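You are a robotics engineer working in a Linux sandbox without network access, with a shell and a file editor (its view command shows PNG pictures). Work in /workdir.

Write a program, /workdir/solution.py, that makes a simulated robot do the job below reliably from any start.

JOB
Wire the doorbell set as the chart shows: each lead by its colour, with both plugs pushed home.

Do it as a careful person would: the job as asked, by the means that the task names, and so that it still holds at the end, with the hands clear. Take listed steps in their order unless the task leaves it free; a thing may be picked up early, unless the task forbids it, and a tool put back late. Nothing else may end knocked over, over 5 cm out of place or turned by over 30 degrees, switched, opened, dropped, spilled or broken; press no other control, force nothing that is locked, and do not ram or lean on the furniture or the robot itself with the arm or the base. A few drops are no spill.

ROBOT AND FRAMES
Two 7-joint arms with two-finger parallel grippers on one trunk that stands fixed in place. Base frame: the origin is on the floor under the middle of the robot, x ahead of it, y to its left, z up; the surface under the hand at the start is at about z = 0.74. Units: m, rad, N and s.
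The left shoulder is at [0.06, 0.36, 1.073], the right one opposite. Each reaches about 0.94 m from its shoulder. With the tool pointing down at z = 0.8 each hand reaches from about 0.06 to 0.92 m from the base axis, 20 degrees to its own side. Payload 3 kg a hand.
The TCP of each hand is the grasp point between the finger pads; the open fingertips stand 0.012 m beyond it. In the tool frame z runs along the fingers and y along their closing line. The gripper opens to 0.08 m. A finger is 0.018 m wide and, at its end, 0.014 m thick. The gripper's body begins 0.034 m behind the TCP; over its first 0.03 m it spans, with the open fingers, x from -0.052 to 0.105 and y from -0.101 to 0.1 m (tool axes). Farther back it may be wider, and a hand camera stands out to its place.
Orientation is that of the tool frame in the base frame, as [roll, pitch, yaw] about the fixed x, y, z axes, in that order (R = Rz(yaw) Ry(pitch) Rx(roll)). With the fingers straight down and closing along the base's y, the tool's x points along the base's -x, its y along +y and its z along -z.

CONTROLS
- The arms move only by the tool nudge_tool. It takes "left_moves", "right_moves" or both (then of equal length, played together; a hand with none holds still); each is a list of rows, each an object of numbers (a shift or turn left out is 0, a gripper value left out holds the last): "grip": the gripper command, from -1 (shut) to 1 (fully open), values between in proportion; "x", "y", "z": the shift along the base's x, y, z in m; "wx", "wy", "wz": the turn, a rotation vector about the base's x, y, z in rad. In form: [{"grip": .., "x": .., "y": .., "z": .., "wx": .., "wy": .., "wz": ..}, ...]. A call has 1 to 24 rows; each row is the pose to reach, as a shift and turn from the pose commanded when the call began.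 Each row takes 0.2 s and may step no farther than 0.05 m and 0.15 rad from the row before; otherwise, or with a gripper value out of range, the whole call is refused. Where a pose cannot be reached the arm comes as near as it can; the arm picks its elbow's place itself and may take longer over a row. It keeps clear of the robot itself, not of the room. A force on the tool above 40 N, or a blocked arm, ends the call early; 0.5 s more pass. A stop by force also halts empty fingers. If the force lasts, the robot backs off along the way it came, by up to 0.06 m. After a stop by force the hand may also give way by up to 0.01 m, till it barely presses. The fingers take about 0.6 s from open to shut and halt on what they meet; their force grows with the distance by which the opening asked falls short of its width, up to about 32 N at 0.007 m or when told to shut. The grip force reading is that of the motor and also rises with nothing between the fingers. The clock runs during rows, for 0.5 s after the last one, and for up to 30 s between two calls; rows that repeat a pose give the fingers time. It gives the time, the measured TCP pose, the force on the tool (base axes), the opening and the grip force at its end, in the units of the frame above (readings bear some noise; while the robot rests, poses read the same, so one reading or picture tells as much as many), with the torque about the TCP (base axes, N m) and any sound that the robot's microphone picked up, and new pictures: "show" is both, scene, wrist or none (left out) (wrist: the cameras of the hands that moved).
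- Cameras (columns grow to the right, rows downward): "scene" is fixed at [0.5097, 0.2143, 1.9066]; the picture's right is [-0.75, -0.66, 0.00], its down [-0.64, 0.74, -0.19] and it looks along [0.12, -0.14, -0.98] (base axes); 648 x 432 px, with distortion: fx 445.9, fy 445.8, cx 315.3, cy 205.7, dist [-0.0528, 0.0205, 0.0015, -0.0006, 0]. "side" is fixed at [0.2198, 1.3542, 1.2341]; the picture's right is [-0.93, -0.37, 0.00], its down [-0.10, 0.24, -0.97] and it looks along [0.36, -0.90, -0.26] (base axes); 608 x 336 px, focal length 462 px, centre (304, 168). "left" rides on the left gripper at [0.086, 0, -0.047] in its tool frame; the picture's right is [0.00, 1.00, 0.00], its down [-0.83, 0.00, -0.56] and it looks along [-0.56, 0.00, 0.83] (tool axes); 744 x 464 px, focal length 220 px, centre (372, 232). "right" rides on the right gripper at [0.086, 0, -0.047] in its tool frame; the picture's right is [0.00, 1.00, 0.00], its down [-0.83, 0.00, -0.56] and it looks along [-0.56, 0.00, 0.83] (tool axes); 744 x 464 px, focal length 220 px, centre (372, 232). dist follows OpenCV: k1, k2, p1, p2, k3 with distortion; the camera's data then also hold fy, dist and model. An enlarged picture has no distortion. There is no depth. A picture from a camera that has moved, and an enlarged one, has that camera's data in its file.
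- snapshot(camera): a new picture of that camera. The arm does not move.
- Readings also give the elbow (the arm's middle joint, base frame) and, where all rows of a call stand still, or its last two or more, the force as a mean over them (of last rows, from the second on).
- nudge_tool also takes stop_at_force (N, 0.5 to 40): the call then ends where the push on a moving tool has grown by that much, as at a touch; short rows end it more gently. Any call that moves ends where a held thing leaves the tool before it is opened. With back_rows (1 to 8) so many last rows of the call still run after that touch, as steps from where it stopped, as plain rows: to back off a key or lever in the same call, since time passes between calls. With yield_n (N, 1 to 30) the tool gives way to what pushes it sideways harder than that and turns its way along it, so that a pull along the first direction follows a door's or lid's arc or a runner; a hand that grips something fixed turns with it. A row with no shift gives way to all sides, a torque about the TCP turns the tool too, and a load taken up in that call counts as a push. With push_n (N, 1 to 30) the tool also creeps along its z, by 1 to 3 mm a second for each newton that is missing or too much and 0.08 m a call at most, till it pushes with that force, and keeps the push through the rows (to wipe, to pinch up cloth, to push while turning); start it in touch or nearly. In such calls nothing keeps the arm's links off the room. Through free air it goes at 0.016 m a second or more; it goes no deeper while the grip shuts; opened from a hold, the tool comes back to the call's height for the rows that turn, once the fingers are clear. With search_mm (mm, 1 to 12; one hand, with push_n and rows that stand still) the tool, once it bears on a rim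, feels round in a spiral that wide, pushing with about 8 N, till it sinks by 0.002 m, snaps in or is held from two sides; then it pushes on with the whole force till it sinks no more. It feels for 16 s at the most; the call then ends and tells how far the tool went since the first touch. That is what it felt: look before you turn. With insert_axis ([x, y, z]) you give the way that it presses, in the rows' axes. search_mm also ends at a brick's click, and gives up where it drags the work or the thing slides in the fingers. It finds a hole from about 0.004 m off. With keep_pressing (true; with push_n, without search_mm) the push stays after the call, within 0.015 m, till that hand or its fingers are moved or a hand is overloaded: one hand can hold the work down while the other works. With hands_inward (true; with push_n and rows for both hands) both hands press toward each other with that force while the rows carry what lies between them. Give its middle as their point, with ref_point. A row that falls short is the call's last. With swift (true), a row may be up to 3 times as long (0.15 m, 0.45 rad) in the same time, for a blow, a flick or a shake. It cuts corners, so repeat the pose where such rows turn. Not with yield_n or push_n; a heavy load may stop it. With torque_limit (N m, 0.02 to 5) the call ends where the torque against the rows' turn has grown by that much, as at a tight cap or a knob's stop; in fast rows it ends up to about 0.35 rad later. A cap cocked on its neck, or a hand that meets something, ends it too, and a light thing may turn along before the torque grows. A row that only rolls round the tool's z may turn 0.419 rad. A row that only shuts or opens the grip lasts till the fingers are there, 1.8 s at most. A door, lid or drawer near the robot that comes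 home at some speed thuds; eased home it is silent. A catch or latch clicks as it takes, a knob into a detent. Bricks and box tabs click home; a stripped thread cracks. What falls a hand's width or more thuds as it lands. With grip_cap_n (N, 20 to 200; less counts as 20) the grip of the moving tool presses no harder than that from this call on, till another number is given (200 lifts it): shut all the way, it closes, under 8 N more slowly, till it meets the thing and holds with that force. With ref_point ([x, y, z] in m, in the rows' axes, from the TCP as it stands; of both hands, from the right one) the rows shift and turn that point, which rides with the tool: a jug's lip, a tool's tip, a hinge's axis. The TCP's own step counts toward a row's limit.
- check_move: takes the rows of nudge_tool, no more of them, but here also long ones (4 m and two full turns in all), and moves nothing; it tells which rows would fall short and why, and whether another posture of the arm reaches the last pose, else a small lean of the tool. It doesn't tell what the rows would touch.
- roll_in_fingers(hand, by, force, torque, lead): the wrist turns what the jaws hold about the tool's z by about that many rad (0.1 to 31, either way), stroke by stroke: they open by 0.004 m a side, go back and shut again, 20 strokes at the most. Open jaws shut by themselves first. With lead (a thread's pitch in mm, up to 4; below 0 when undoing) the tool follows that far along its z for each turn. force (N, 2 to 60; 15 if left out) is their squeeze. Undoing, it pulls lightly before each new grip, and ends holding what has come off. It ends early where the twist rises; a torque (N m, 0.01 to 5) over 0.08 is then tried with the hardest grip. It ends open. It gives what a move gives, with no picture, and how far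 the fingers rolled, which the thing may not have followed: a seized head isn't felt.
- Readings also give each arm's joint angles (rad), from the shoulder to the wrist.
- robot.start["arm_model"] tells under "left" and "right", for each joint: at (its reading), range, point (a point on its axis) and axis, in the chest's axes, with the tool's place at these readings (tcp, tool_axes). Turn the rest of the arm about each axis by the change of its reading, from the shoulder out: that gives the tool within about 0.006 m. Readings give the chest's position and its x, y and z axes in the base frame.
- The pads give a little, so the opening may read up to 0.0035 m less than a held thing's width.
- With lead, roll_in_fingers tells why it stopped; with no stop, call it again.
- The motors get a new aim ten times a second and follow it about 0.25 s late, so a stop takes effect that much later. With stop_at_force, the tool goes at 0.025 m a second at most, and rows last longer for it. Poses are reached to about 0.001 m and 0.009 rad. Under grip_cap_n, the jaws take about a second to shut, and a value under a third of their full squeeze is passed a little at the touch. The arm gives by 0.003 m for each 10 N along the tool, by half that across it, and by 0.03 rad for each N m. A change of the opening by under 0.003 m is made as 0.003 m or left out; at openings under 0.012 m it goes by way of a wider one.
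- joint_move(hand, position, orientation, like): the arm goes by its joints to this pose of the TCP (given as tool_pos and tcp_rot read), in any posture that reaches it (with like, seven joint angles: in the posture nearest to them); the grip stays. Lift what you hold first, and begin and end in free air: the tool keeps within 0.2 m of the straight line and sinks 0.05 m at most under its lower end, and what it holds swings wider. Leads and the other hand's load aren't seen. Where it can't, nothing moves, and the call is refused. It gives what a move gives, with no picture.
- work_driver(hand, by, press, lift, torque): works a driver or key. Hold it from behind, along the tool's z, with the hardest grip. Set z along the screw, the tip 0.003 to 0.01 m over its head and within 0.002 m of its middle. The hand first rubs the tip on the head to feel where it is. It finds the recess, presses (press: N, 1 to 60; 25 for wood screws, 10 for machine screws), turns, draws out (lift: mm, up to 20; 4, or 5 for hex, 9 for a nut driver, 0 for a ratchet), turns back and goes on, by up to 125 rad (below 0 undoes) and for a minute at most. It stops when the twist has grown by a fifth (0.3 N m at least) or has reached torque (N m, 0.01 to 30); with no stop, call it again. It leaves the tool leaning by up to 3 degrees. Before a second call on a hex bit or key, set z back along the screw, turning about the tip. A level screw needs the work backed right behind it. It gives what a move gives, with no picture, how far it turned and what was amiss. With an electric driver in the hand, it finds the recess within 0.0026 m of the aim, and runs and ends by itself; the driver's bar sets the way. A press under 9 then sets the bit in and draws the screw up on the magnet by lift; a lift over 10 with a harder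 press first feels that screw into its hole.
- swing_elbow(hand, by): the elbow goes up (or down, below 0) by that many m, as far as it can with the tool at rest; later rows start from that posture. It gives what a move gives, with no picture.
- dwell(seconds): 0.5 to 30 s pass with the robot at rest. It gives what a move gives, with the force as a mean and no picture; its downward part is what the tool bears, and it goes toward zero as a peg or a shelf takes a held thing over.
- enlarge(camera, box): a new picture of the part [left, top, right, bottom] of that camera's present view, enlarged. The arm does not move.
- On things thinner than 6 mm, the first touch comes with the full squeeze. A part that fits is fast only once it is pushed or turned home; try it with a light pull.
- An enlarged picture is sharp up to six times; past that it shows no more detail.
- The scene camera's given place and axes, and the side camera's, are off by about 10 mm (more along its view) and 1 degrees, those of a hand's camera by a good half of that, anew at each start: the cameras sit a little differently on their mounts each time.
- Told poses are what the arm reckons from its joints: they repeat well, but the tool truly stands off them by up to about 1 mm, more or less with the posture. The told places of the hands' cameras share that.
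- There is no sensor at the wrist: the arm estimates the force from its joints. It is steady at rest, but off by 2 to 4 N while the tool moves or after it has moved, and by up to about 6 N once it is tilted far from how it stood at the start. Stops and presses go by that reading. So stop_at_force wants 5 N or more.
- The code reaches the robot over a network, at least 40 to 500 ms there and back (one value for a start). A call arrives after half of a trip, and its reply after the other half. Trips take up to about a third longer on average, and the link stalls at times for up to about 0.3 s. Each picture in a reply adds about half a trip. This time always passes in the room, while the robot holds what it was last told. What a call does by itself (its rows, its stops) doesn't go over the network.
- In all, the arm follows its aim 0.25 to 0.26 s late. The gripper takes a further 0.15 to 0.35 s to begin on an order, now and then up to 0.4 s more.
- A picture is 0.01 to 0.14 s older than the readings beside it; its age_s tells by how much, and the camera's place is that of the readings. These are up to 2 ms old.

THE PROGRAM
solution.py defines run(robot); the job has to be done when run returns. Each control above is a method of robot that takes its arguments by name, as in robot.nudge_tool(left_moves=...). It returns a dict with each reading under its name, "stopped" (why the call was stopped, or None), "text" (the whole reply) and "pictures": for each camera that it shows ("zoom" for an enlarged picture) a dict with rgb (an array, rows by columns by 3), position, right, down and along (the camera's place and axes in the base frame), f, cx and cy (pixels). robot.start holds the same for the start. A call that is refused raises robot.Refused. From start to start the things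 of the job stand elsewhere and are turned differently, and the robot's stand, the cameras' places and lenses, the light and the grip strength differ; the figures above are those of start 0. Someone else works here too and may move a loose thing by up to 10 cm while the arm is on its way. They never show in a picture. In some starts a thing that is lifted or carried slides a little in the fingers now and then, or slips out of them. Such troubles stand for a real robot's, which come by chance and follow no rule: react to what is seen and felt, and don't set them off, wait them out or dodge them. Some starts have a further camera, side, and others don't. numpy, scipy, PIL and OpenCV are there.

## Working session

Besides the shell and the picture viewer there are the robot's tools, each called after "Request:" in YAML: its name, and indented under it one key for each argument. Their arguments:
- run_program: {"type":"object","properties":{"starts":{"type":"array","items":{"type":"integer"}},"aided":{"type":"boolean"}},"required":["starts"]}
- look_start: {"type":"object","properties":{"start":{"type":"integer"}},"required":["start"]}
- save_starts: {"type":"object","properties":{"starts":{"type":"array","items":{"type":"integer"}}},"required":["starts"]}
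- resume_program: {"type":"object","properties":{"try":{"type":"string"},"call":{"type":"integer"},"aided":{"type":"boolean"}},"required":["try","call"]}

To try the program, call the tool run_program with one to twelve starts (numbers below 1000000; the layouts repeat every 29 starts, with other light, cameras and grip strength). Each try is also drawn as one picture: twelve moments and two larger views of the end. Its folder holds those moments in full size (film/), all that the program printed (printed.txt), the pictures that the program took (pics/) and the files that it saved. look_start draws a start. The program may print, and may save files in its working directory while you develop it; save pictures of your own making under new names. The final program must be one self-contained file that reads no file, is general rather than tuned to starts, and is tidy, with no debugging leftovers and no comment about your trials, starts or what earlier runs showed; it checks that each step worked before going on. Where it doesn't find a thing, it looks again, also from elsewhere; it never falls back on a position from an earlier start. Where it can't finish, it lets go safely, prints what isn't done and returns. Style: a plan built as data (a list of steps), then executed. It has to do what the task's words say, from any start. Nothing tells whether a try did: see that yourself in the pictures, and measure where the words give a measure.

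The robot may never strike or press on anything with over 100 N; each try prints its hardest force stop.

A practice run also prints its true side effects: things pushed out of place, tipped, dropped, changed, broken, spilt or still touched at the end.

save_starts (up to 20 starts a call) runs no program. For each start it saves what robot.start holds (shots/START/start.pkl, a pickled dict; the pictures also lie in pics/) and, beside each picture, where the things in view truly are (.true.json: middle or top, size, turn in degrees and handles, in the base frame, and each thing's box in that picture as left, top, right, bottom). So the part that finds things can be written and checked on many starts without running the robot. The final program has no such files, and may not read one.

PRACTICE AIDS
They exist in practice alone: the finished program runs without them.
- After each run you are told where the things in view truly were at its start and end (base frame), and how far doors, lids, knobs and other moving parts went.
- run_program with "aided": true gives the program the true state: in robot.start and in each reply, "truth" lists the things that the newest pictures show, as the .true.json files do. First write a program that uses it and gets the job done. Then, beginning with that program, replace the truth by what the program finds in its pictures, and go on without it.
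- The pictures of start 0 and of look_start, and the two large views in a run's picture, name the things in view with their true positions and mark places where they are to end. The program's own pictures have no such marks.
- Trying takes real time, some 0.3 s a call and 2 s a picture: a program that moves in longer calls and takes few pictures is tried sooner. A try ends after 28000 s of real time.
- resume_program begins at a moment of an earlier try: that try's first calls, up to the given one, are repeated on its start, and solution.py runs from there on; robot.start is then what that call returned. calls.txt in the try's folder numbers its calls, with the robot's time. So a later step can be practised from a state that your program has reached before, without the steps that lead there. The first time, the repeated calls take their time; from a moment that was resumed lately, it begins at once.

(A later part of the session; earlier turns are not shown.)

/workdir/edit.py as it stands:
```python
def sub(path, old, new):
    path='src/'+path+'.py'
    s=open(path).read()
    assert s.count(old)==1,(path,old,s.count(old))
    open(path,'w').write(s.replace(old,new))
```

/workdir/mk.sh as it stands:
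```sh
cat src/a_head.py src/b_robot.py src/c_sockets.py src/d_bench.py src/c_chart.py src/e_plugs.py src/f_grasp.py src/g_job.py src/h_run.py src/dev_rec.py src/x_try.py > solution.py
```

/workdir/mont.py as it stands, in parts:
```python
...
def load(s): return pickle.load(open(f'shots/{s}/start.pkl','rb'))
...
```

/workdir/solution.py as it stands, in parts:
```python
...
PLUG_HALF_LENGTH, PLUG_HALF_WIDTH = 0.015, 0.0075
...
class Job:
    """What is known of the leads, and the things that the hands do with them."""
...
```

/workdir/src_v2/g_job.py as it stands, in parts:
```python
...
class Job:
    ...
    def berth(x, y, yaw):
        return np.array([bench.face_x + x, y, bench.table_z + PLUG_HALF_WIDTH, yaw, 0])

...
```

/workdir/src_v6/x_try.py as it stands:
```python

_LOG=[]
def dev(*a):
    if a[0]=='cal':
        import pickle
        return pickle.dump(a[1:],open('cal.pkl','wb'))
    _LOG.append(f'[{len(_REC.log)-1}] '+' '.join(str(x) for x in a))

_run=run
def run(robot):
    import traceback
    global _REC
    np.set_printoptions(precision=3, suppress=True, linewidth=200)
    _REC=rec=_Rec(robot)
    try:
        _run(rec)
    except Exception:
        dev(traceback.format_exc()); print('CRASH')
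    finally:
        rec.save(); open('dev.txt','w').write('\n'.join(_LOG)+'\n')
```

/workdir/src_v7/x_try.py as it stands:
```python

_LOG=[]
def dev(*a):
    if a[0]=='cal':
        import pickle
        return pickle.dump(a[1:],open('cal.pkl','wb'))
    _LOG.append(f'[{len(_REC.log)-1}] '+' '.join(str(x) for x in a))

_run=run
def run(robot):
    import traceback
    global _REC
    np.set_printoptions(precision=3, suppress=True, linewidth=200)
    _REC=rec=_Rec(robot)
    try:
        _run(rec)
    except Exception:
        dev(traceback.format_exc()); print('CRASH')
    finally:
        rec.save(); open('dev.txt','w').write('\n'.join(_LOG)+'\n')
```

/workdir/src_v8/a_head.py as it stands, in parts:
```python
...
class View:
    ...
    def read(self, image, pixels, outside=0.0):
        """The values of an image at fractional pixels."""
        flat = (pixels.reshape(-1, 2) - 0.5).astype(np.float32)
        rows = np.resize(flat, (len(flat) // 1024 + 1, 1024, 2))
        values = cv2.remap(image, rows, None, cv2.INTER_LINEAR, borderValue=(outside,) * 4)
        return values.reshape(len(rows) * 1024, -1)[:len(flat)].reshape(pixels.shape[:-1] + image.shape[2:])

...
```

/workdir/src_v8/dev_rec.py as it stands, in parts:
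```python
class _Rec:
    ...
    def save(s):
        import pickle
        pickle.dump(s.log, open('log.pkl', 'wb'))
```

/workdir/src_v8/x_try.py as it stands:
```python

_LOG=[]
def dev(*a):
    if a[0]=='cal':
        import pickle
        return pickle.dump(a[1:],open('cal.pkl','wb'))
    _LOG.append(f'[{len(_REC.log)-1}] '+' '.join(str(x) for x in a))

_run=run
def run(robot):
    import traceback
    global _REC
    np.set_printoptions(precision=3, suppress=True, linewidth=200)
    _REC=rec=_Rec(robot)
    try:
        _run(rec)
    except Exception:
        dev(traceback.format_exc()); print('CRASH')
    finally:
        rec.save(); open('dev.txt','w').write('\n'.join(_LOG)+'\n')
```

```bash
cd /workdir && python3 - <<'E'
from PIL import Image
import glob
fs=sorted(glob.glob('runs/018_start230/film/*.png'))[6:12]
ims=[Image.open(f) for f in fs]
print(ims[0].size)
W=Image.new('RGB',(1500,1000))
for i,im in enumerate(ims):
    w,h=im.size
    W.paste(im.crop((int(w*0.15),0,int(w*0.15+h*0.62),int(h*0.62))).resize((500,500),Image.LANCZOS),(i%3*500,i//3*500))
W.save('view/a.png')
E
ls runs/018_start230/pics | sed -n '1,6p;200,210p'; awk '{print}' runs/018_start230/calls.txt | awk '$2>690 && $2<1700' | awk '{printf "%s:%s:%s ", $1,int($2),substr($4,1,1)} END{print ""}' | cut -c1-6000
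```

```text
(640, 400)
000_left.json
000_left.png
000_right.json
000_right.png
000_scene.json
000_scene.png
277_left.png
277_right.json
277_right.png
278_left.json
278_left.png
278_right.json
278_right.png
281_zoom.json
281_zoom.png
284_zoom.json
284_zoom.png
284:692:n 285:692:e 286:693:n 287:695:n 288:696:n 289:702:n 290:703:n 291:705:n 292:708:n 293:710:n 294:712:n 295:715:n 296:718:n 297:722:n 298:724:n 299:725:e 300:726:n 301:726:e 302:728:n 303:730:n 304:732:n 305:734:n 306:737:n 307:738:n 308:740:n 309:742:n 310:745:n 311:748:n 312:755:n 313:757:n 314:757:e 315:759:n 316:759:e 317:761:n 318:762:n 319:764:n 320:766:n 321:770:n 322:772:n 323:773:n 324:776:n 325:779:n 326:782:n 327:788:n 328:791:n 329:791:e 330:792:n 331:793:e 332:794:n 333:796:n 334:798:n 335:800:n 336:803:n 337:805:n 338:806:n 339:809:n 340:812:n 341:815:n 342:820:n 343:823:n 344:828:n 345:830:n 346:831:e 347:834:n 348:837:n 349:842:n 350:844:n 351:850:n 352:852:n 353:852:e 354:856:n 355:859:n 356:865:n 357:867:n 358:872:s 359:873:n 360:876:n 361:876:e 362:879:n 363:882:n 364:886:n 365:889:n 366:889:e 367:891:n 368:892:e 369:893:n 370:895:n 371:897:n 372:898:s 373:900:n 374:903:n 375:905:n 376:909:n 377:910:n 378:912:n 379:915:n 380:918:n 381:922:n 382:925:n 383:926:e 384:928:n 385:928:e 386:930:n 387:932:n 388:933:n 389:938:n 390:940:n 391:942:n 392:945:n 393:947:n 394:949:n 395:951:n 396:954:n 397:957:n 398:961:n 399:963:n 400:965:n 401:967:n 402:968:n 403:970:n 404:972:n 405:974:n 406:975:n 407:977:n 408:979:n 409:980:n 410:982:n 411:984:n 412:985:n 413:987:n 414:989:n 415:991:n 416:992:n 417:993:n 418:995:n 419:997:n 420:999:n 421:1000:n 422:1002:n 423:1004:n 424:1005:n 425:1007:n 426:1009:n 427:1012:n 428:1016:n 429:1018:n 430:1020:n 431:1021:n 432:1023:n 433:1024:n 434:1026:n 435:1028:n 436:1030:n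 437:1032:n 438:1033:n 439:1034:n 440:1036:n 441:1038:n 442:1040:n 443:1041:n 444:1043:n 445:1045:n 446:1046:n 447:1048:n 448:1050:n 449:1053:n 450:1056:n 451:1061:n 452:1064:n 453:1069:n 454:1071:n 455:1071:e 456:1075:n 457:1078:n 458:1082:n 459:1085:n 460:1090:n 461:1092:n 462:1092:e 463:1095:n 464:1098:n 465:1103:n 466:1105:n 467:1109:n 468:1112:n 469:1112:e 470:1115:n 471:1118:n 472:1121:n 473:1123:n 474:1125:n 475:1127:n 476:1128:n 477:1130:n 478:1132:n 479:1134:n 480:1135:n 481:1137:n 482:1139:n 483:1140:n 484:1142:n 485:1143:n 486:1145:n 487:1147:n 488:1149:n 489:1151:n 490:1152:n 491:1154:n 492:1156:n 493:1158:n 494:1159:n 495:1161:n 496:1163:n 497:1164:n 498:1165:n 499:1167:n 500:1169:n 501:1173:n 502:1177:n 503:1178:n 504:1180:n 505:1182:n 506:1183:n 507:1185:n 508:1187:n 509:1189:n 510:1190:n 511:1192:n 512:1193:n 513:1195:n 514:1197:n 515:1199:n 516:1201:n 517:1202:n 518:1204:n 519:1206:n 520:1207:n 521:1209:n 522:1211:n 523:1214:n 524:1217:n 525:1221:n 526:1226:n 527:1229:n 528:1229:e 529:1230:n 530:1231:e 531:1232:n 532:1234:n 533:1236:n 534:1238:n 535:1243:n 536:1244:n 537:1246:n 538:1248:n 539:1253:n 540:1256:n 541:1260:n 542:1262:n 543:1262:e 544:1265:n 545:1268:n 546:1277:n 547:1279:n 548:1279:e 549:1281:n 550:1281:e 551:1283:n 552:1284:n 553:1286:n 554:1288:n 555:1293:n 556:1294:n 557:1296:n 558:1298:n 559:1302:n 560:1305:n 561:1306:n 562:1308:n 563:1309:n 564:1311:n 565:1313:n 566:1315:n 567:1317:n 568:1318:n 569:1320:n 570:1322:n 571:1324:n 572:1325:n 573:1327:n 574:1329:n 575:1331:n 576:1333:n 577:1334:n 578:1335:n 579:1337:n 580:1339:n 581:1340:n 582:1342:n 583:1344:n 584:1345:n 585:1346:n 586:1348:n 587:1350:n 588:1354:n 589:1358:n 590:1359:n 591:1361:n 592:1362:n 593:1364:n 594:1366:n 595:1368:n 596:1370:n 597:1371:n 598:1373:n 599:1374:n 600:1376:n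 601:1378:n 602:1380:n 603:1382:n 604:1383:n 605:1385:n 606:1386:n 607:1388:n 608:1389:n 609:1392:n 610:1395:n 611:1400:n 612:1403:n 613:1403:e 614:1406:n 615:1406:e 616:1408:n 617:1410:n 618:1412:n 619:1416:n 620:1418:n 621:1422:n 622:1424:n 623:1425:n 624:1428:n 625:1431:n 626:1441:n 627:1447:n 628:1448:n 629:1448:e 630:1449:n 631:1450:e 632:1451:n 633:1453:n 634:1454:n 635:1459:n 636:1461:n 637:1463:n 638:1465:n 639:1469:n 640:1471:n 641:1481:n 642:1484:n 643:1485:e 644:1486:n 645:1486:e 646:1488:n 647:1490:n 648:1492:n 649:1494:n 650:1498:n 651:1500:n 652:1501:n 653:1504:n 654:1506:n 655:1508:n 656:1510:n 657:1512:n 658:1513:n 659:1515:n 660:1517:n 661:1519:n 662:1520:n 663:1522:n 664:1524:n 665:1525:n 666:1527:n 667:1529:n 668:1531:n 669:1532:n 670:1534:n 671:1536:n 672:1537:n 673:1539:n 674:1540:n 675:1542:n 676:1544:n 677:1545:n 678:1547:n 679:1548:n 680:1550:n 681:1552:n 682:1554:n 683:1558:n 684:1562:n 685:1563:n 686:1565:n 687:1566:n 688:1568:n 689:1570:n 690:1572:n 691:1574:n 692:1575:n 693:1577:n 694:1578:n 695:1580:n 696:1582:n 697:1584:n 698:1586:n 699:1587:n 700:1589:n 701:1590:n 702:1592:n 703:1593:n 704:1596:n 705:1599:n 706:1604:n 707:1608:n 708:1608:e 709:1610:n 710:1611:e 711:1612:n 712:1614:n 713:1615:n 714:1620:n 715:1622:n 716:1624:n 717:1628:n 718:1630:n 719:1631:n 720:1634:n 721:1638:n 722:1642:n 723:1644:n 724:1644:e 725:1646:n 726:1646:e 727:1647:n 728:1649:n 729:1651:n 730:1654:n 731:1655:n 732:1657:n 733:1659:n 734:1663:n 735:1665:n 736:1670:n 737:1672:n 738:1673:e 739:1674:n 740:1674:e 741:1676:n 742:1678:n 743:1679:n 744:1683:n 745:1684:n 746:1686:n 747:1688:n 748:1691:n 749:1694:n 
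```

View /workdir/view/a.png

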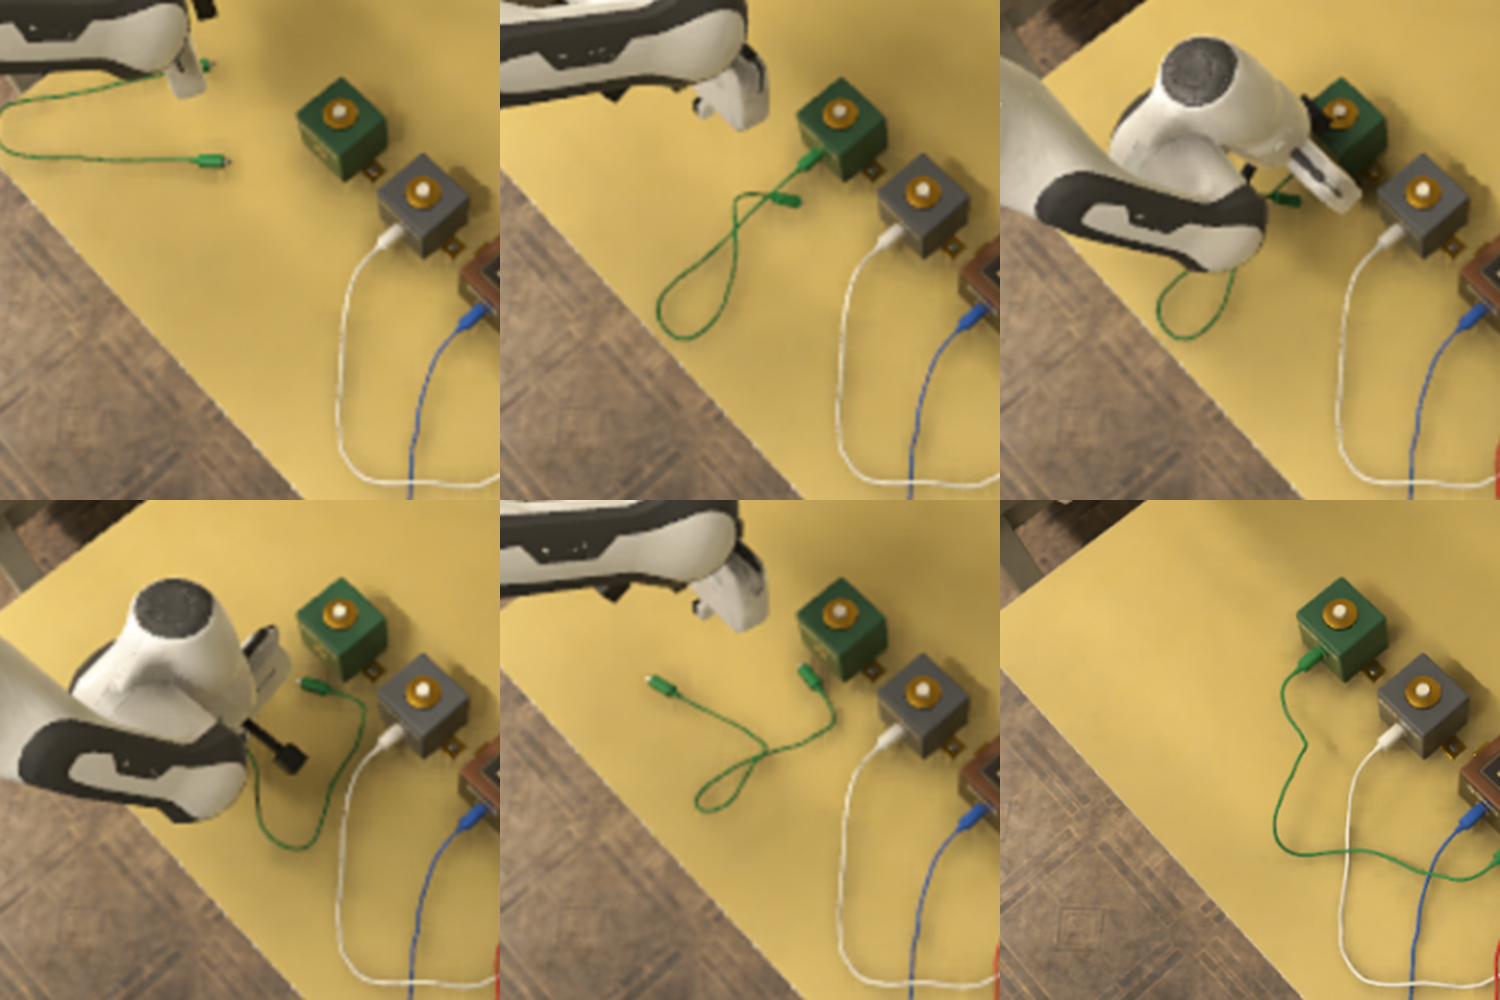

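```bash
cd /workdir && cat > t41.py <<'E'
"""zoom pictures of a final-file run: t41.py DIR call call ..."""
import sys,glob
from PIL import Image,ImageDraw
d=sys.argv[1]; cs=sys.argv[2:]
W=Image.new('RGB',(1488,232*((len(cs)+3)//4)))
for i,c in enumerate(cs):
    f=sorted(glob.glob(f'{d}/pics/{int(c):03d}_*.png'))
    if not f: continue
    im=Image.open(f[0]).convert('RGB').resize((372,232),Image.LANCZOS)
    ImageDraw.Draw(im).text((4,4),c,fill=(255,0,255))
    W.paste(im,(i%4*372,i//4*232))
W.save('view/a.png')
E
python3 t41.py runs/018_start230 281 285 299 301 314 316 329 331 346 353 361 366 368 455 462 469 528 530 543 548
```

```text
(no output)
```

View /workdir/view/a.png

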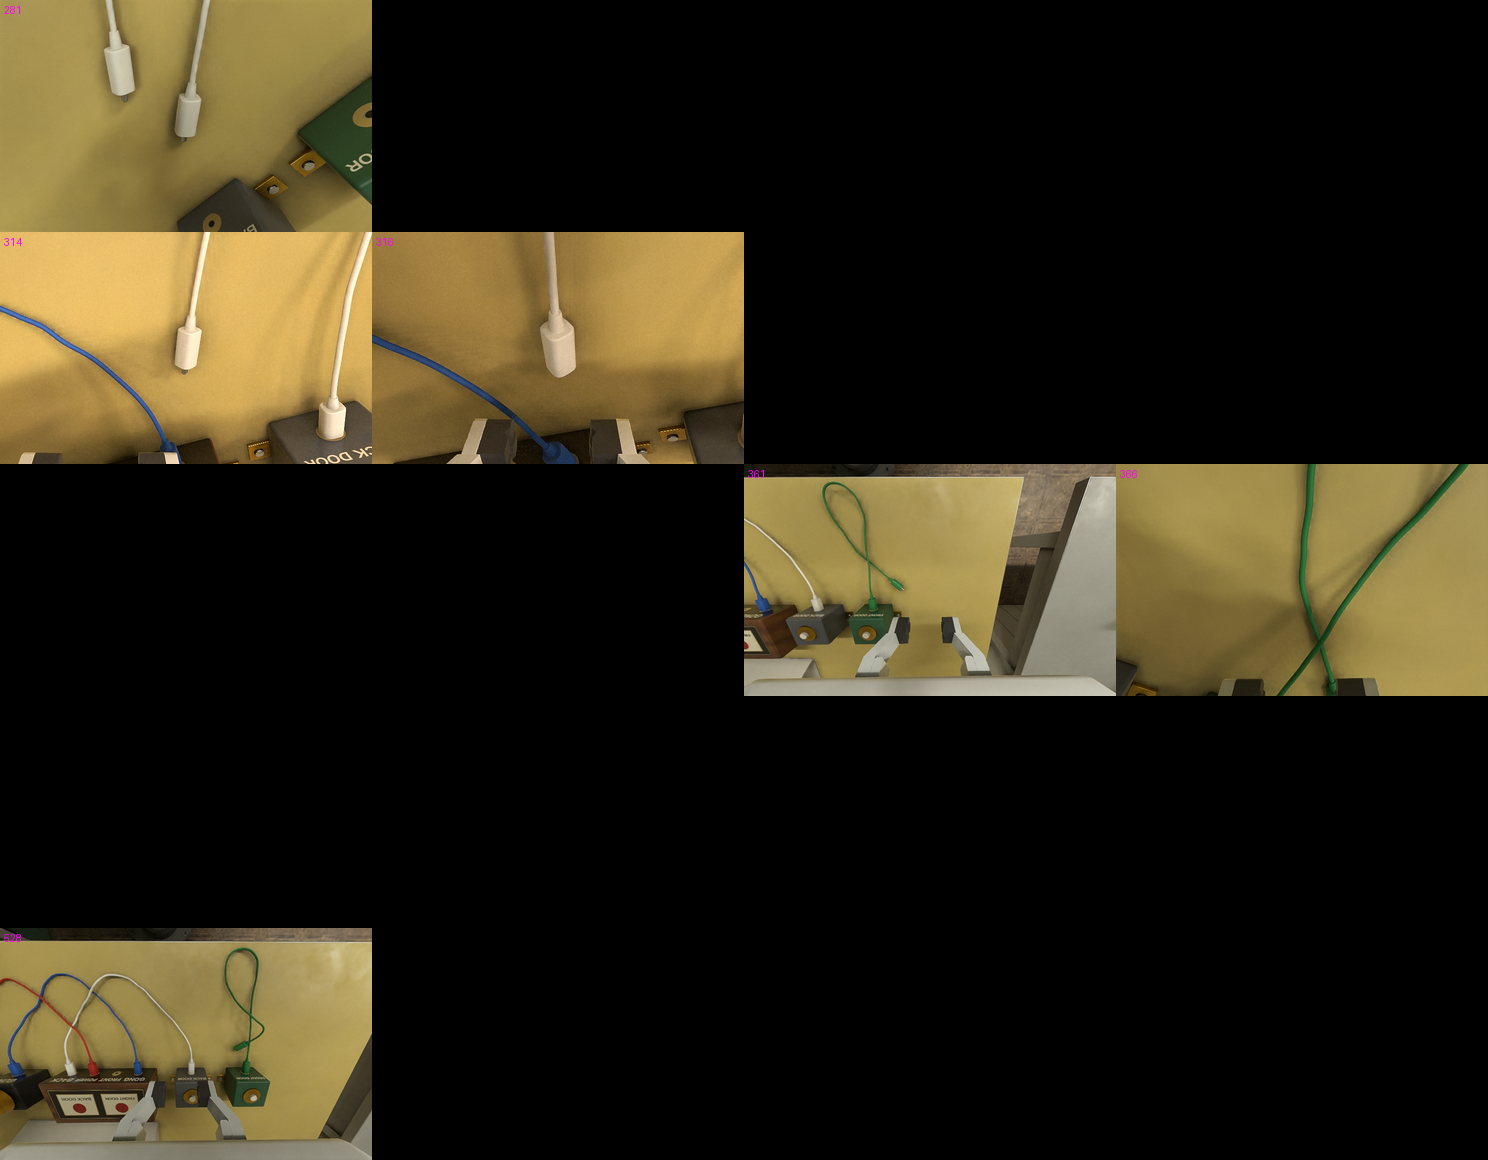

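```bash
cd /workdir && L=$(ls runs/018_start230/pics/*.png | grep -E "zoom|left" | xargs -n1 basename | awk -F_ '$1>=328 && $1<=432 {print $1}' | uniq | tr '\n' ' '); echo $L; python3 t41.py runs/018_start230 $(echo $L | cut -d' ' -f1-28)
```

```text
328 332 334 344 345 348 351 360 361 364 366 376 377 380 382 392 393 394 395 398 399 400 401 402 406 407 408 409 410 414 415 416 419 421
```

View /workdir/view/a.png

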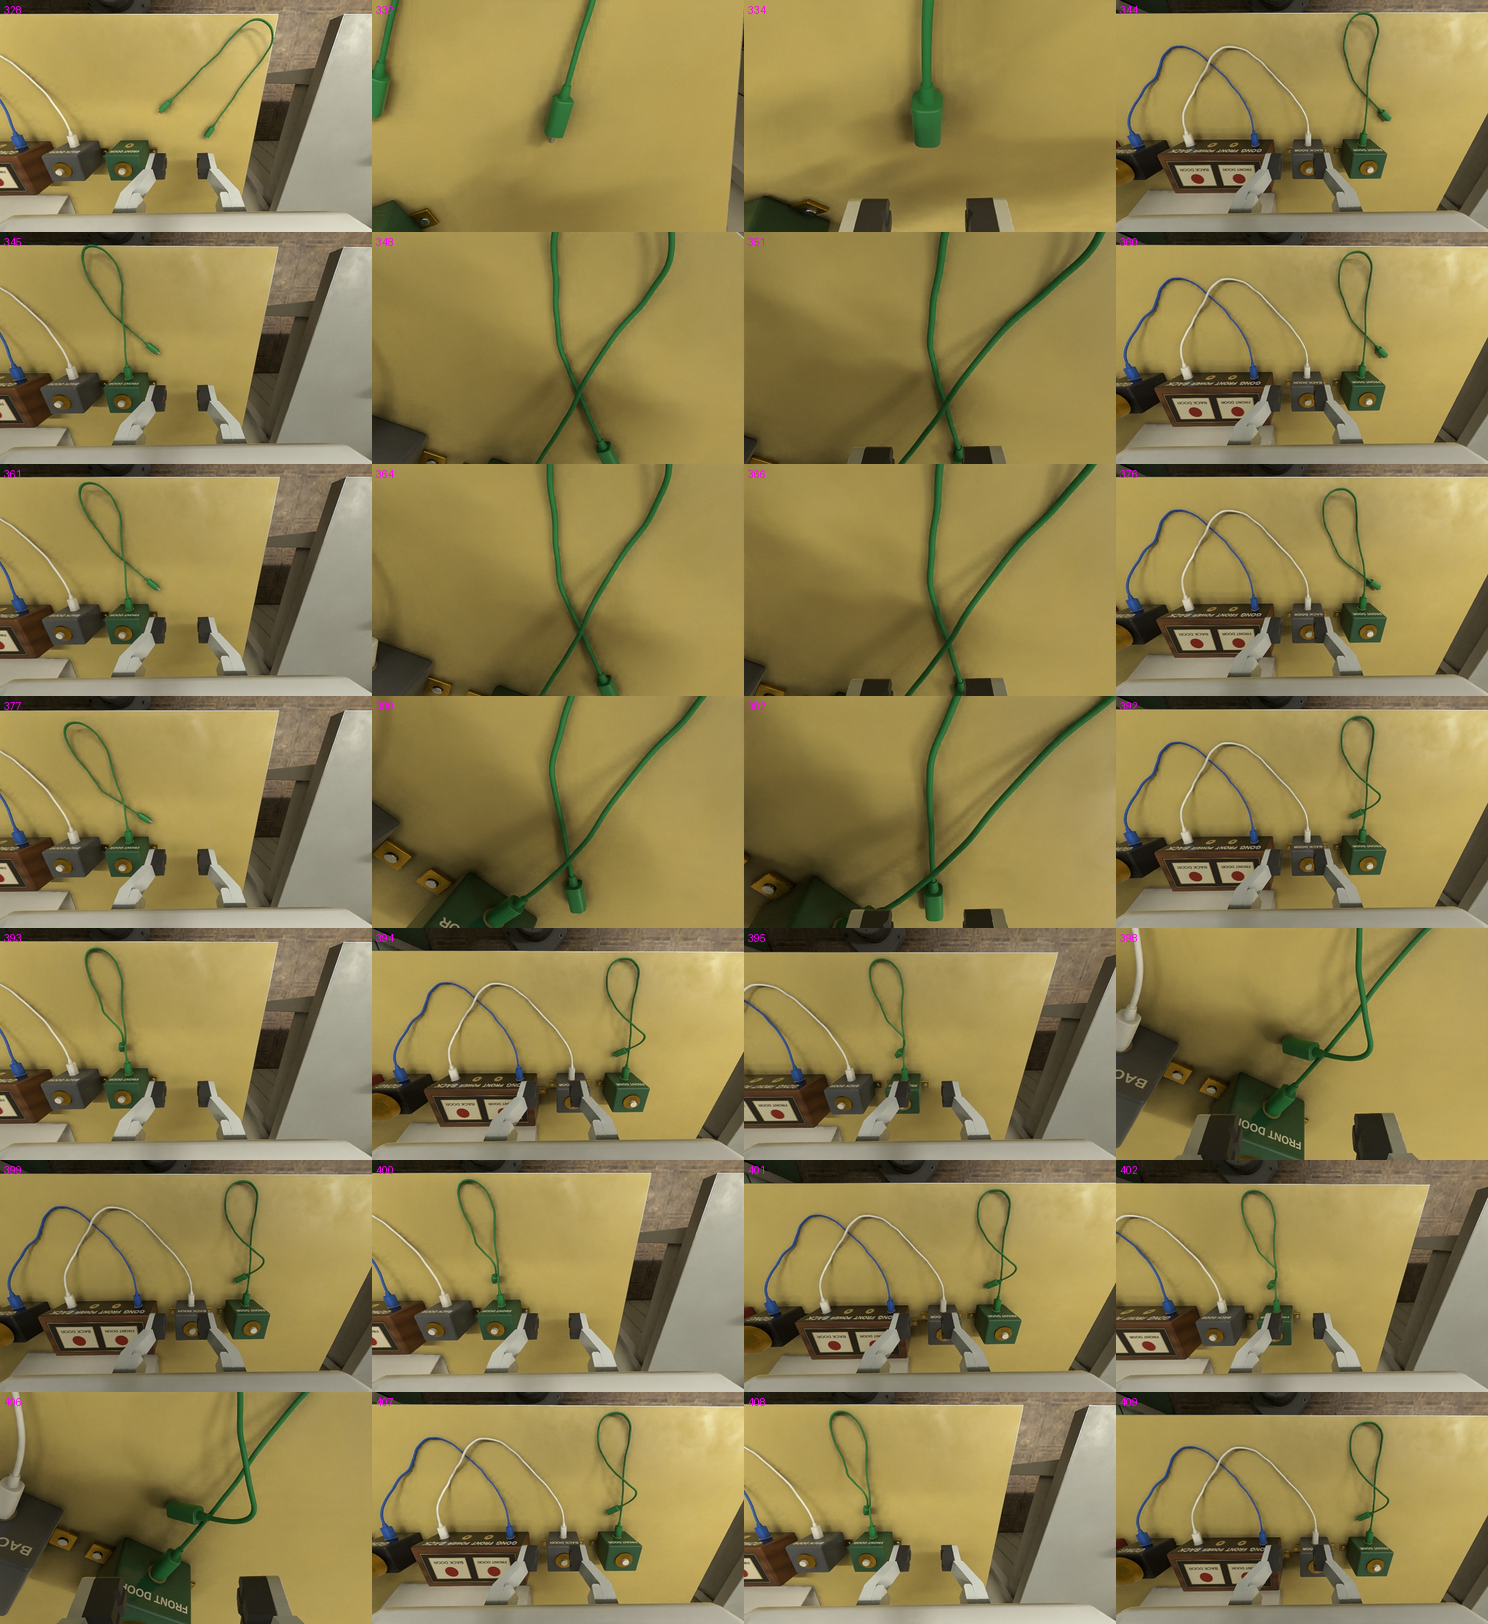

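```bash
cd /workdir && cat > t42.py <<'E'
"""order of plugging and number of attempts per lead"""
import glob,re,pickle,numpy as np,collections
U=[-0.36,-0.22,-0.084,-0.028,0.028,0.084,0.22,0.36]
S=collections.defaultdict(list)
for d in sorted(glob.glob('runs/01[4-7]_*')+glob.glob('runs/019*')+glob.glob('runs/02*')):
    try: L=open(d+'/dev.txt').read().splitlines(); cal=pickle.load(open(d+'/cal.pkl','rb'))
    except Exception: continue
    yc=cal[0][:,1].mean(); X=np.median(cal[0][:,0])
    for c in ('blue','white','green','red'):
        A=[]
        for l in L:
            m=re.search(r'# %s (\d) t=\d+ \[([^\]]*)\] (\S+) (\w+) (\w+).*?(None|\])$'%c,l)
            if m:
                p=[float(x) for x in m.group(2).split()]
                A.append((int(m.group(1)),round(p[0]-X,2),round(p[1]-yc,2),round(p[2],1),m.group(5)[0],'P' if m.group(6)=='None' else 'r'))
        first=next(a[0] for a in A if a[5]=='P')
        S[c,A[0][0],first].append((len(A),d[5:].replace('start',''),A))
for k in sorted(S):
    n=[x[0] for x in S[k]]
    print(k,len(n),'mean',round(np.mean(n),1),sorted(n))
import sys
for k in sorted(S):
    if k[0]=='green':
        for n,d,A in S[k]:
            if k[2]==7 or n>4: print(k,d,' '.join('%d(%.2f,%.2f,%.1f)%s%s'%a for a in A[:7]))
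E
python3 t42.py
```

```text
('blue', 1, 1) 12 mean 2.8 [2, 2, 2, 2, 2, 2, 3, 3, 3, 4, 4, 5]
('blue', 5, 5) 36 mean 2.2 [2, 2, 2, 2, 2, 2, 2, 2, 2, 2, 2, 2, 2, 2, 2, 2, 2, 2, 2, 2, 2, 2, 2, 2, 2, 2, 2, 2, 3, 3, 3, 3, 3, 3, 3, 3]
('green', 4, 4) 2 mean 5.0 [3, 7]
('green', 7, 7) 46 mean 3.3 [2, 2, 2, 2, 2, 2, 2, 2, 2, 2, 2, 2, 2, 2, 2, 2, 2, 2, 2, 2, 2, 2, 3, 3, 3, 3, 3, 3, 3, 3, 3, 3, 3, 4, 4, 4, 4, 4, 5, 5, 5, 5, 6, 9, 10, 11]
('red', 0, 0) 46 mean 2.8 [2, 2, 2, 2, 2, 2, 2, 2, 2, 2, 2, 2, 2, 2, 2, 2, 2, 2, 2, 2, 2, 3, 3, 3, 3, 3, 3, 3, 3, 3, 3, 3, 3, 3, 3, 3, 3, 3, 3, 3, 3, 4, 4, 4, 4, 9]
('red', 3, 3) 2 mean 2.0 [2, 2]
('white', 2, 2) 18 mean 3.3 [2, 2, 3, 3, 3, 3, 3, 3, 3, 3, 3, 3, 4, 4, 4, 4, 4, 6]
('white', 6, 6) 30 mean 2.5 [2, 2, 2, 2, 2, 2, 2, 2, 2, 2, 2, 2, 2, 2, 2, 2, 2, 2, 2, 2, 3, 3, 3, 3, 3, 3, 3, 4, 4, 5]
('green', 4, 4) 016_187 4(-0.09,0.45,-0.9)sP 7(-0.06,0.44,0.6)sP 7(-0.14,0.36,0.1)sP 7(-0.14,0.36,0.0)sP 7(-0.04,0.37,0.1)sP 7(-0.14,0.36,0.0)cr 7(-0.11,0.31,-0.1)sP
('green', 7, 7) 014_120 7(-0.06,0.50,-0.9)sP 4(-0.09,0.36,-0.2)sP
('green', 7, 7) 014_121 7(-0.07,0.49,-0.9)sP 4(-0.12,0.33,-0.7)sr 4(-0.11,0.10,-0.8)sP
('green', 7, 7) 014_122 7(-0.05,0.50,-0.8)sP 4(-0.09,0.37,-0.1)sP
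('green', 7, 7) 014_123 7(-0.05,0.51,-0.7)sP 4(-0.07,0.36,0.1)sP
('green', 7, 7) 014_124 7(-0.06,0.54,0.0)sP 4(-0.05,0.39,1.1)er 4(-0.07,0.35,0.7)sP
('green', 7, 7) 014_125 7(-0.05,0.50,-0.6)sP 4(-0.04,0.41,0.8)er 4(-0.10,0.45,1.6)cr 4(-0.22,0.46,2.4)sr 4(-0.17,0.26,-2.0)sP
('green', 7, 7) 014_126 7(-0.06,0.48,-0.9)sP 4(-0.07,0.41,0.7)sP
('green', 7, 7) 014_127 7(-0.06,0.49,-1.0)sP 4(-0.11,0.37,-0.4)sr 4(-0.11,0.25,-0.3)sP
('green', 7, 7) 014_128 7(-0.06,0.49,-1.0)sP 4(-0.10,0.36,-0.3)sP
('green', 7, 7) 014_130 7(-0.07,0.53,-0.1)sP 4(-0.07,0.42,1.2)cr 4(-0.13,0.32,0.3)sP 7(-0.06,0.36,2.1)er 7(-0.14,0.38,2.2)cr 7(-0.20,0.37,2.0)cr 7(-0.11,0.35,1.5)sP
('green', 7, 7) 014_131 7(-0.07,0.52,-1.0)sP 4(-0.09,0.31,-0.5)sP
('green', 7, 7) 014_139 7(-0.08,0.51,-0.4)sP 4(-0.20,0.39,-0.9)sP
('green', 7, 7) 015_132 7(-0.09,0.51,-0.4)sP 4(-0.23,0.46,2.4)cr 4(-0.22,0.46,2.2)cr 4(-0.24,0.41,2.7)cr 4(-0.01,0.40,1.6)cr 4(-0.07,0.41,0.5)sr 4(-0.11,0.25,-0.6)sP
('green', 7, 7) 015_134 7(-0.05,0.49,-0.8)sP 4(-0.13,0.35,-0.7)sP
('green', 7, 7) 015_135 7(-0.06,0.49,-0.8)sP 4(-0.09,0.37,-0.0)sP
('green', 7, 7) 015_140 7(-0.07,0.48,-1.1)sP 4(-0.12,0.36,-0.7)sP
('green', 7, 7) 015_141 7(-0.05,0.51,-0.7)sP 4(-0.09,0.36,-0.2)sP
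('green', 7, 7) 015_143 7(-0.06,0.50,-0.9)sP 4(-0.06,0.39,0.6)sP
('green', 7, 7) 015_145 7(-0.08,0.50,-1.0)er 7(-0.15,0.38,-1.4)sP 4(-0.08,0.42,0.0)sP
('green', 7, 7) 015_148 7(-0.05,0.54,-0.8)sP 4(-0.05,0.45,0.9)er 4(-0.11,0.45,1.4)sP
('green', 7, 7) 015_150 7(-0.04,0.50,-0.8)sP 4(-0.12,0.36,-0.7)sr 4(-0.15,0.25,-0.7)sP
('green', 7, 7) 015_167 7(-0.01,0.53,-0.5)sP 4(-0.05,0.42,0.7)er 4(-0.10,0.45,1.2)sP
('green', 7, 7) 015_171 7(-0.05,0.50,-0.7)sP 4(-0.07,0.45,0.3)sr 4(-0.13,0.11,-1.4)sr 4(-0.17,0.07,-1.4)sr 4(-0.11,0.02,-1.3)sP
('green', 7, 7) 015_173 7(-0.04,0.52,-0.6)sP 4(-0.13,0.34,-0.9)cr 4(-0.15,0.25,-1.3)cr 4(-0.15,0.15,-1.2)sP
('green', 7, 7) 016_176 7(-0.05,0.50,-0.9)sP 4(-0.08,0.37,0.1)sP
('green', 7, 7) 016_177 7(-0.05,0.55,-1.1)sP 4(-0.07,0.47,1.0)sr 4(-0.11,0.45,1.4)sP
('green', 7, 7) 016_179 7(-0.04,0.52,-0.7)sP 4(-0.06,0.44,0.7)er 4(-0.14,0.10,-1.7)sr 4(-0.17,0.07,-1.5)sr 4(-0.12,0.04,-0.9)sP
('green', 7, 7) 016_186 7(-0.09,0.48,-1.1)sP 4(-0.12,0.37,-0.5)sP
('green', 7, 7) 016_193 7(-0.03,0.53,-0.6)sP 4(-0.08,0.38,0.2)sP
('green', 7, 7) 016_195 7(-0.01,0.55,-0.4)sP 4(-0.15,0.39,-0.7)sP
('green', 7, 7) 016_197 7(-0.06,0.53,-0.3)sP 4(-0.12,0.38,-0.2)sP
('green', 7, 7) 016_198 7(-0.04,0.51,-0.7)sP 4(-0.08,0.38,0.2)sP 4(-0.13,0.03,-2.9)sr 4(-0.17,0.08,-3.1)sP
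('green', 7, 7) 016_200 7(-0.04,0.52,-0.8)sP 4(-0.08,0.38,0.0)sr 4(-0.12,0.25,-1.2)cr 4(-0.18,0.18,-1.5)sr 4(-0.11,0.10,-1.3)sP
('green', 7, 7) 016_202 7(-0.06,0.50,-0.9)sP 4(-0.05,0.42,0.3)sP
('green', 7, 7) 017_187 7(-0.03,0.53,-1.2)sP 4(-0.07,0.41,1.2)cr 4(-0.27,0.29,-2.4)cr 4(-0.20,0.21,-2.0)cr 4(-0.02,0.38,0.9)cr 4(-0.06,0.36,0.7)sP
('green', 7, 7) 017_203 7(-0.10,0.50,-0.8)sP 4(-0.10,0.43,-0.9)sP
('green', 7, 7) 017_204 7(-0.05,0.50,-0.8)sP 4(-0.07,0.38,0.3)sP 4(-0.15,0.03,-2.1)sP
('green', 7, 7) 017_207 7(-0.07,0.48,-0.9)sP 4(-0.10,0.37,-0.3)sP
('green', 7, 7) 017_209 7(-0.04,0.51,-0.7)sP 4(-0.04,0.44,0.4)er 4(-0.04,0.43,0.5)cr 4(-0.11,0.25,-1.3)sP
('green', 7, 7) 017_210 7(-0.05,0.49,-1.0)sP 4(-0.11,0.36,-0.5)sP
('green', 7, 7) 017_211 7(-0.06,0.53,-0.1)sP 4(-0.04,0.38,0.9)er 4(-0.06,0.38,1.0)er 4(-0.11,0.32,0.3)sP
('green', 7, 7) 017_212 7(-0.03,0.52,-0.4)sP 4(-0.04,0.40,0.8)er 4(-0.10,0.46,1.7)sP
('green', 7, 7) 017_213 7(-0.07,0.53,-0.1)sP 7(-0.04,0.36,-0.2)cr 7(-0.12,0.22,-1.4)sP 4(-0.06,0.33,-0.6)sP
('green', 7, 7) 017_214 7(-0.06,0.57,-1.6)sP 4(-0.07,0.39,0.9)cr 4(-0.08,0.35,1.4)cr 4(-0.12,0.33,1.7)sr 7(-0.15,0.30,1.8)sr 7(-0.13,0.35,1.2)cr 7(-0.13,0.43,1.2)sP
('green', 7, 7) 017_217 7(-0.10,0.51,-0.3)sP 4(-0.12,0.34,0.0)sr 4(-0.11,0.25,-0.4)sP
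('green', 7, 7) 017_218 7(-0.07,0.48,-1.1)sP 4(-0.11,0.36,-0.5)sP
```

```bash
cd /workdir && cp solution.py final_v8.py && python3 - <<'E'
from edit import sub
sub('h_run', '''    No finished lead may come to lie over a loose one. So all leads are first laid side by side, each
    before its own sockets, and each is looked at again before its turn.
    """
    right, middle, left, far_left = order = sorted(wiring, key=lambda colour: sum(wiring[colour]))
    places = ((-0.13, -0.35, 1.05), (-0.135, 0.03, -1.05), (-0.135, 0.25, -1.05), (-0.075, 0.47, -0.8))
    berths = {colour: np.array([bench.face_x + x, bench.middle_y + y, bench.table_z + PLUG_HALF_WIDTH, yaw, 0])
              for colour, (x, y, yaw) in zip(order, places)}
    lay_out = {colour: (f"lay out the {colour} lead", Job.lay_out, colour, berths[colour]) for colour in order}
    plan = [(f"draw the {colour} lead in from the edge", Job.draw_in, colour, berths[colour])
            for colour in (far_left, right, left, middle)]
    plan += [lay_out[colour] for colour in (far_left, right, left, middle, left)]
    for colour in (middle, left, far_left, right):
        plan += [lay_out[colour], (f"plug in the {colour} lead", Job.wire, colour, wiring[colour])]
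''', '''    No finished lead may come to lie over a loose one. So all leads are first laid side by side, and
    each is looked at again before its turn. By then the leftmost one has room to move up before its
    own sockets, where its two legs need not cross.
    """
    right, middle, left, far_left = sorted(wiring, key=lambda colour: sum(wiring[colour]))
    at_turn = {right: bench.berth(-0.13, -0.35, 1.05), middle: bench.berth(-0.135, 0.03, -1.05),
               left: bench.berth(-0.135, 0.25, -1.05), far_left: bench.berth(-0.13, 0.34, -1.05)}
    at_first = {**at_turn, far_left: bench.berth(-0.075, 0.47, -0.8)}
    plan = [(f"draw the {colour} lead in from the edge", Job.draw_in, colour, at_first[colour])
            for colour in (far_left, right, left, middle)]
    plan += [(f"lay out the {colour} lead", Job.lay_out, colour, at_first[colour])
             for colour in (far_left, right, left, middle, left)]
    for colour in (middle, left, far_left, right):
        plan += [(f"lay the {colour} lead ready", Job.lay_out, colour, at_turn[colour]),
                 (f"plug in the {colour} lead", Job.wire, colour, wiring[colour])]
''')
sub('d_bench', '''    def has_top(self, socket):
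''', '''    def berth(self, x, y, yaw):
        """A pose on the table, measured from the middle of the row of sockets."""
        return np.array([self.face_x + x, self.middle_y + y, self.table_z + PLUG_HALF_WIDTH, yaw, 0])

    def has_top(self, socket):
''')
sub('g_job', 'for rounds_left in (2, 1, 0):', 'for rounds_left in (3, 2, 1, 0):')
E
sh mk.sh && python3 -c "import ast;ast.parse(open('solution.py').read())"
```

```text
(no output)
```

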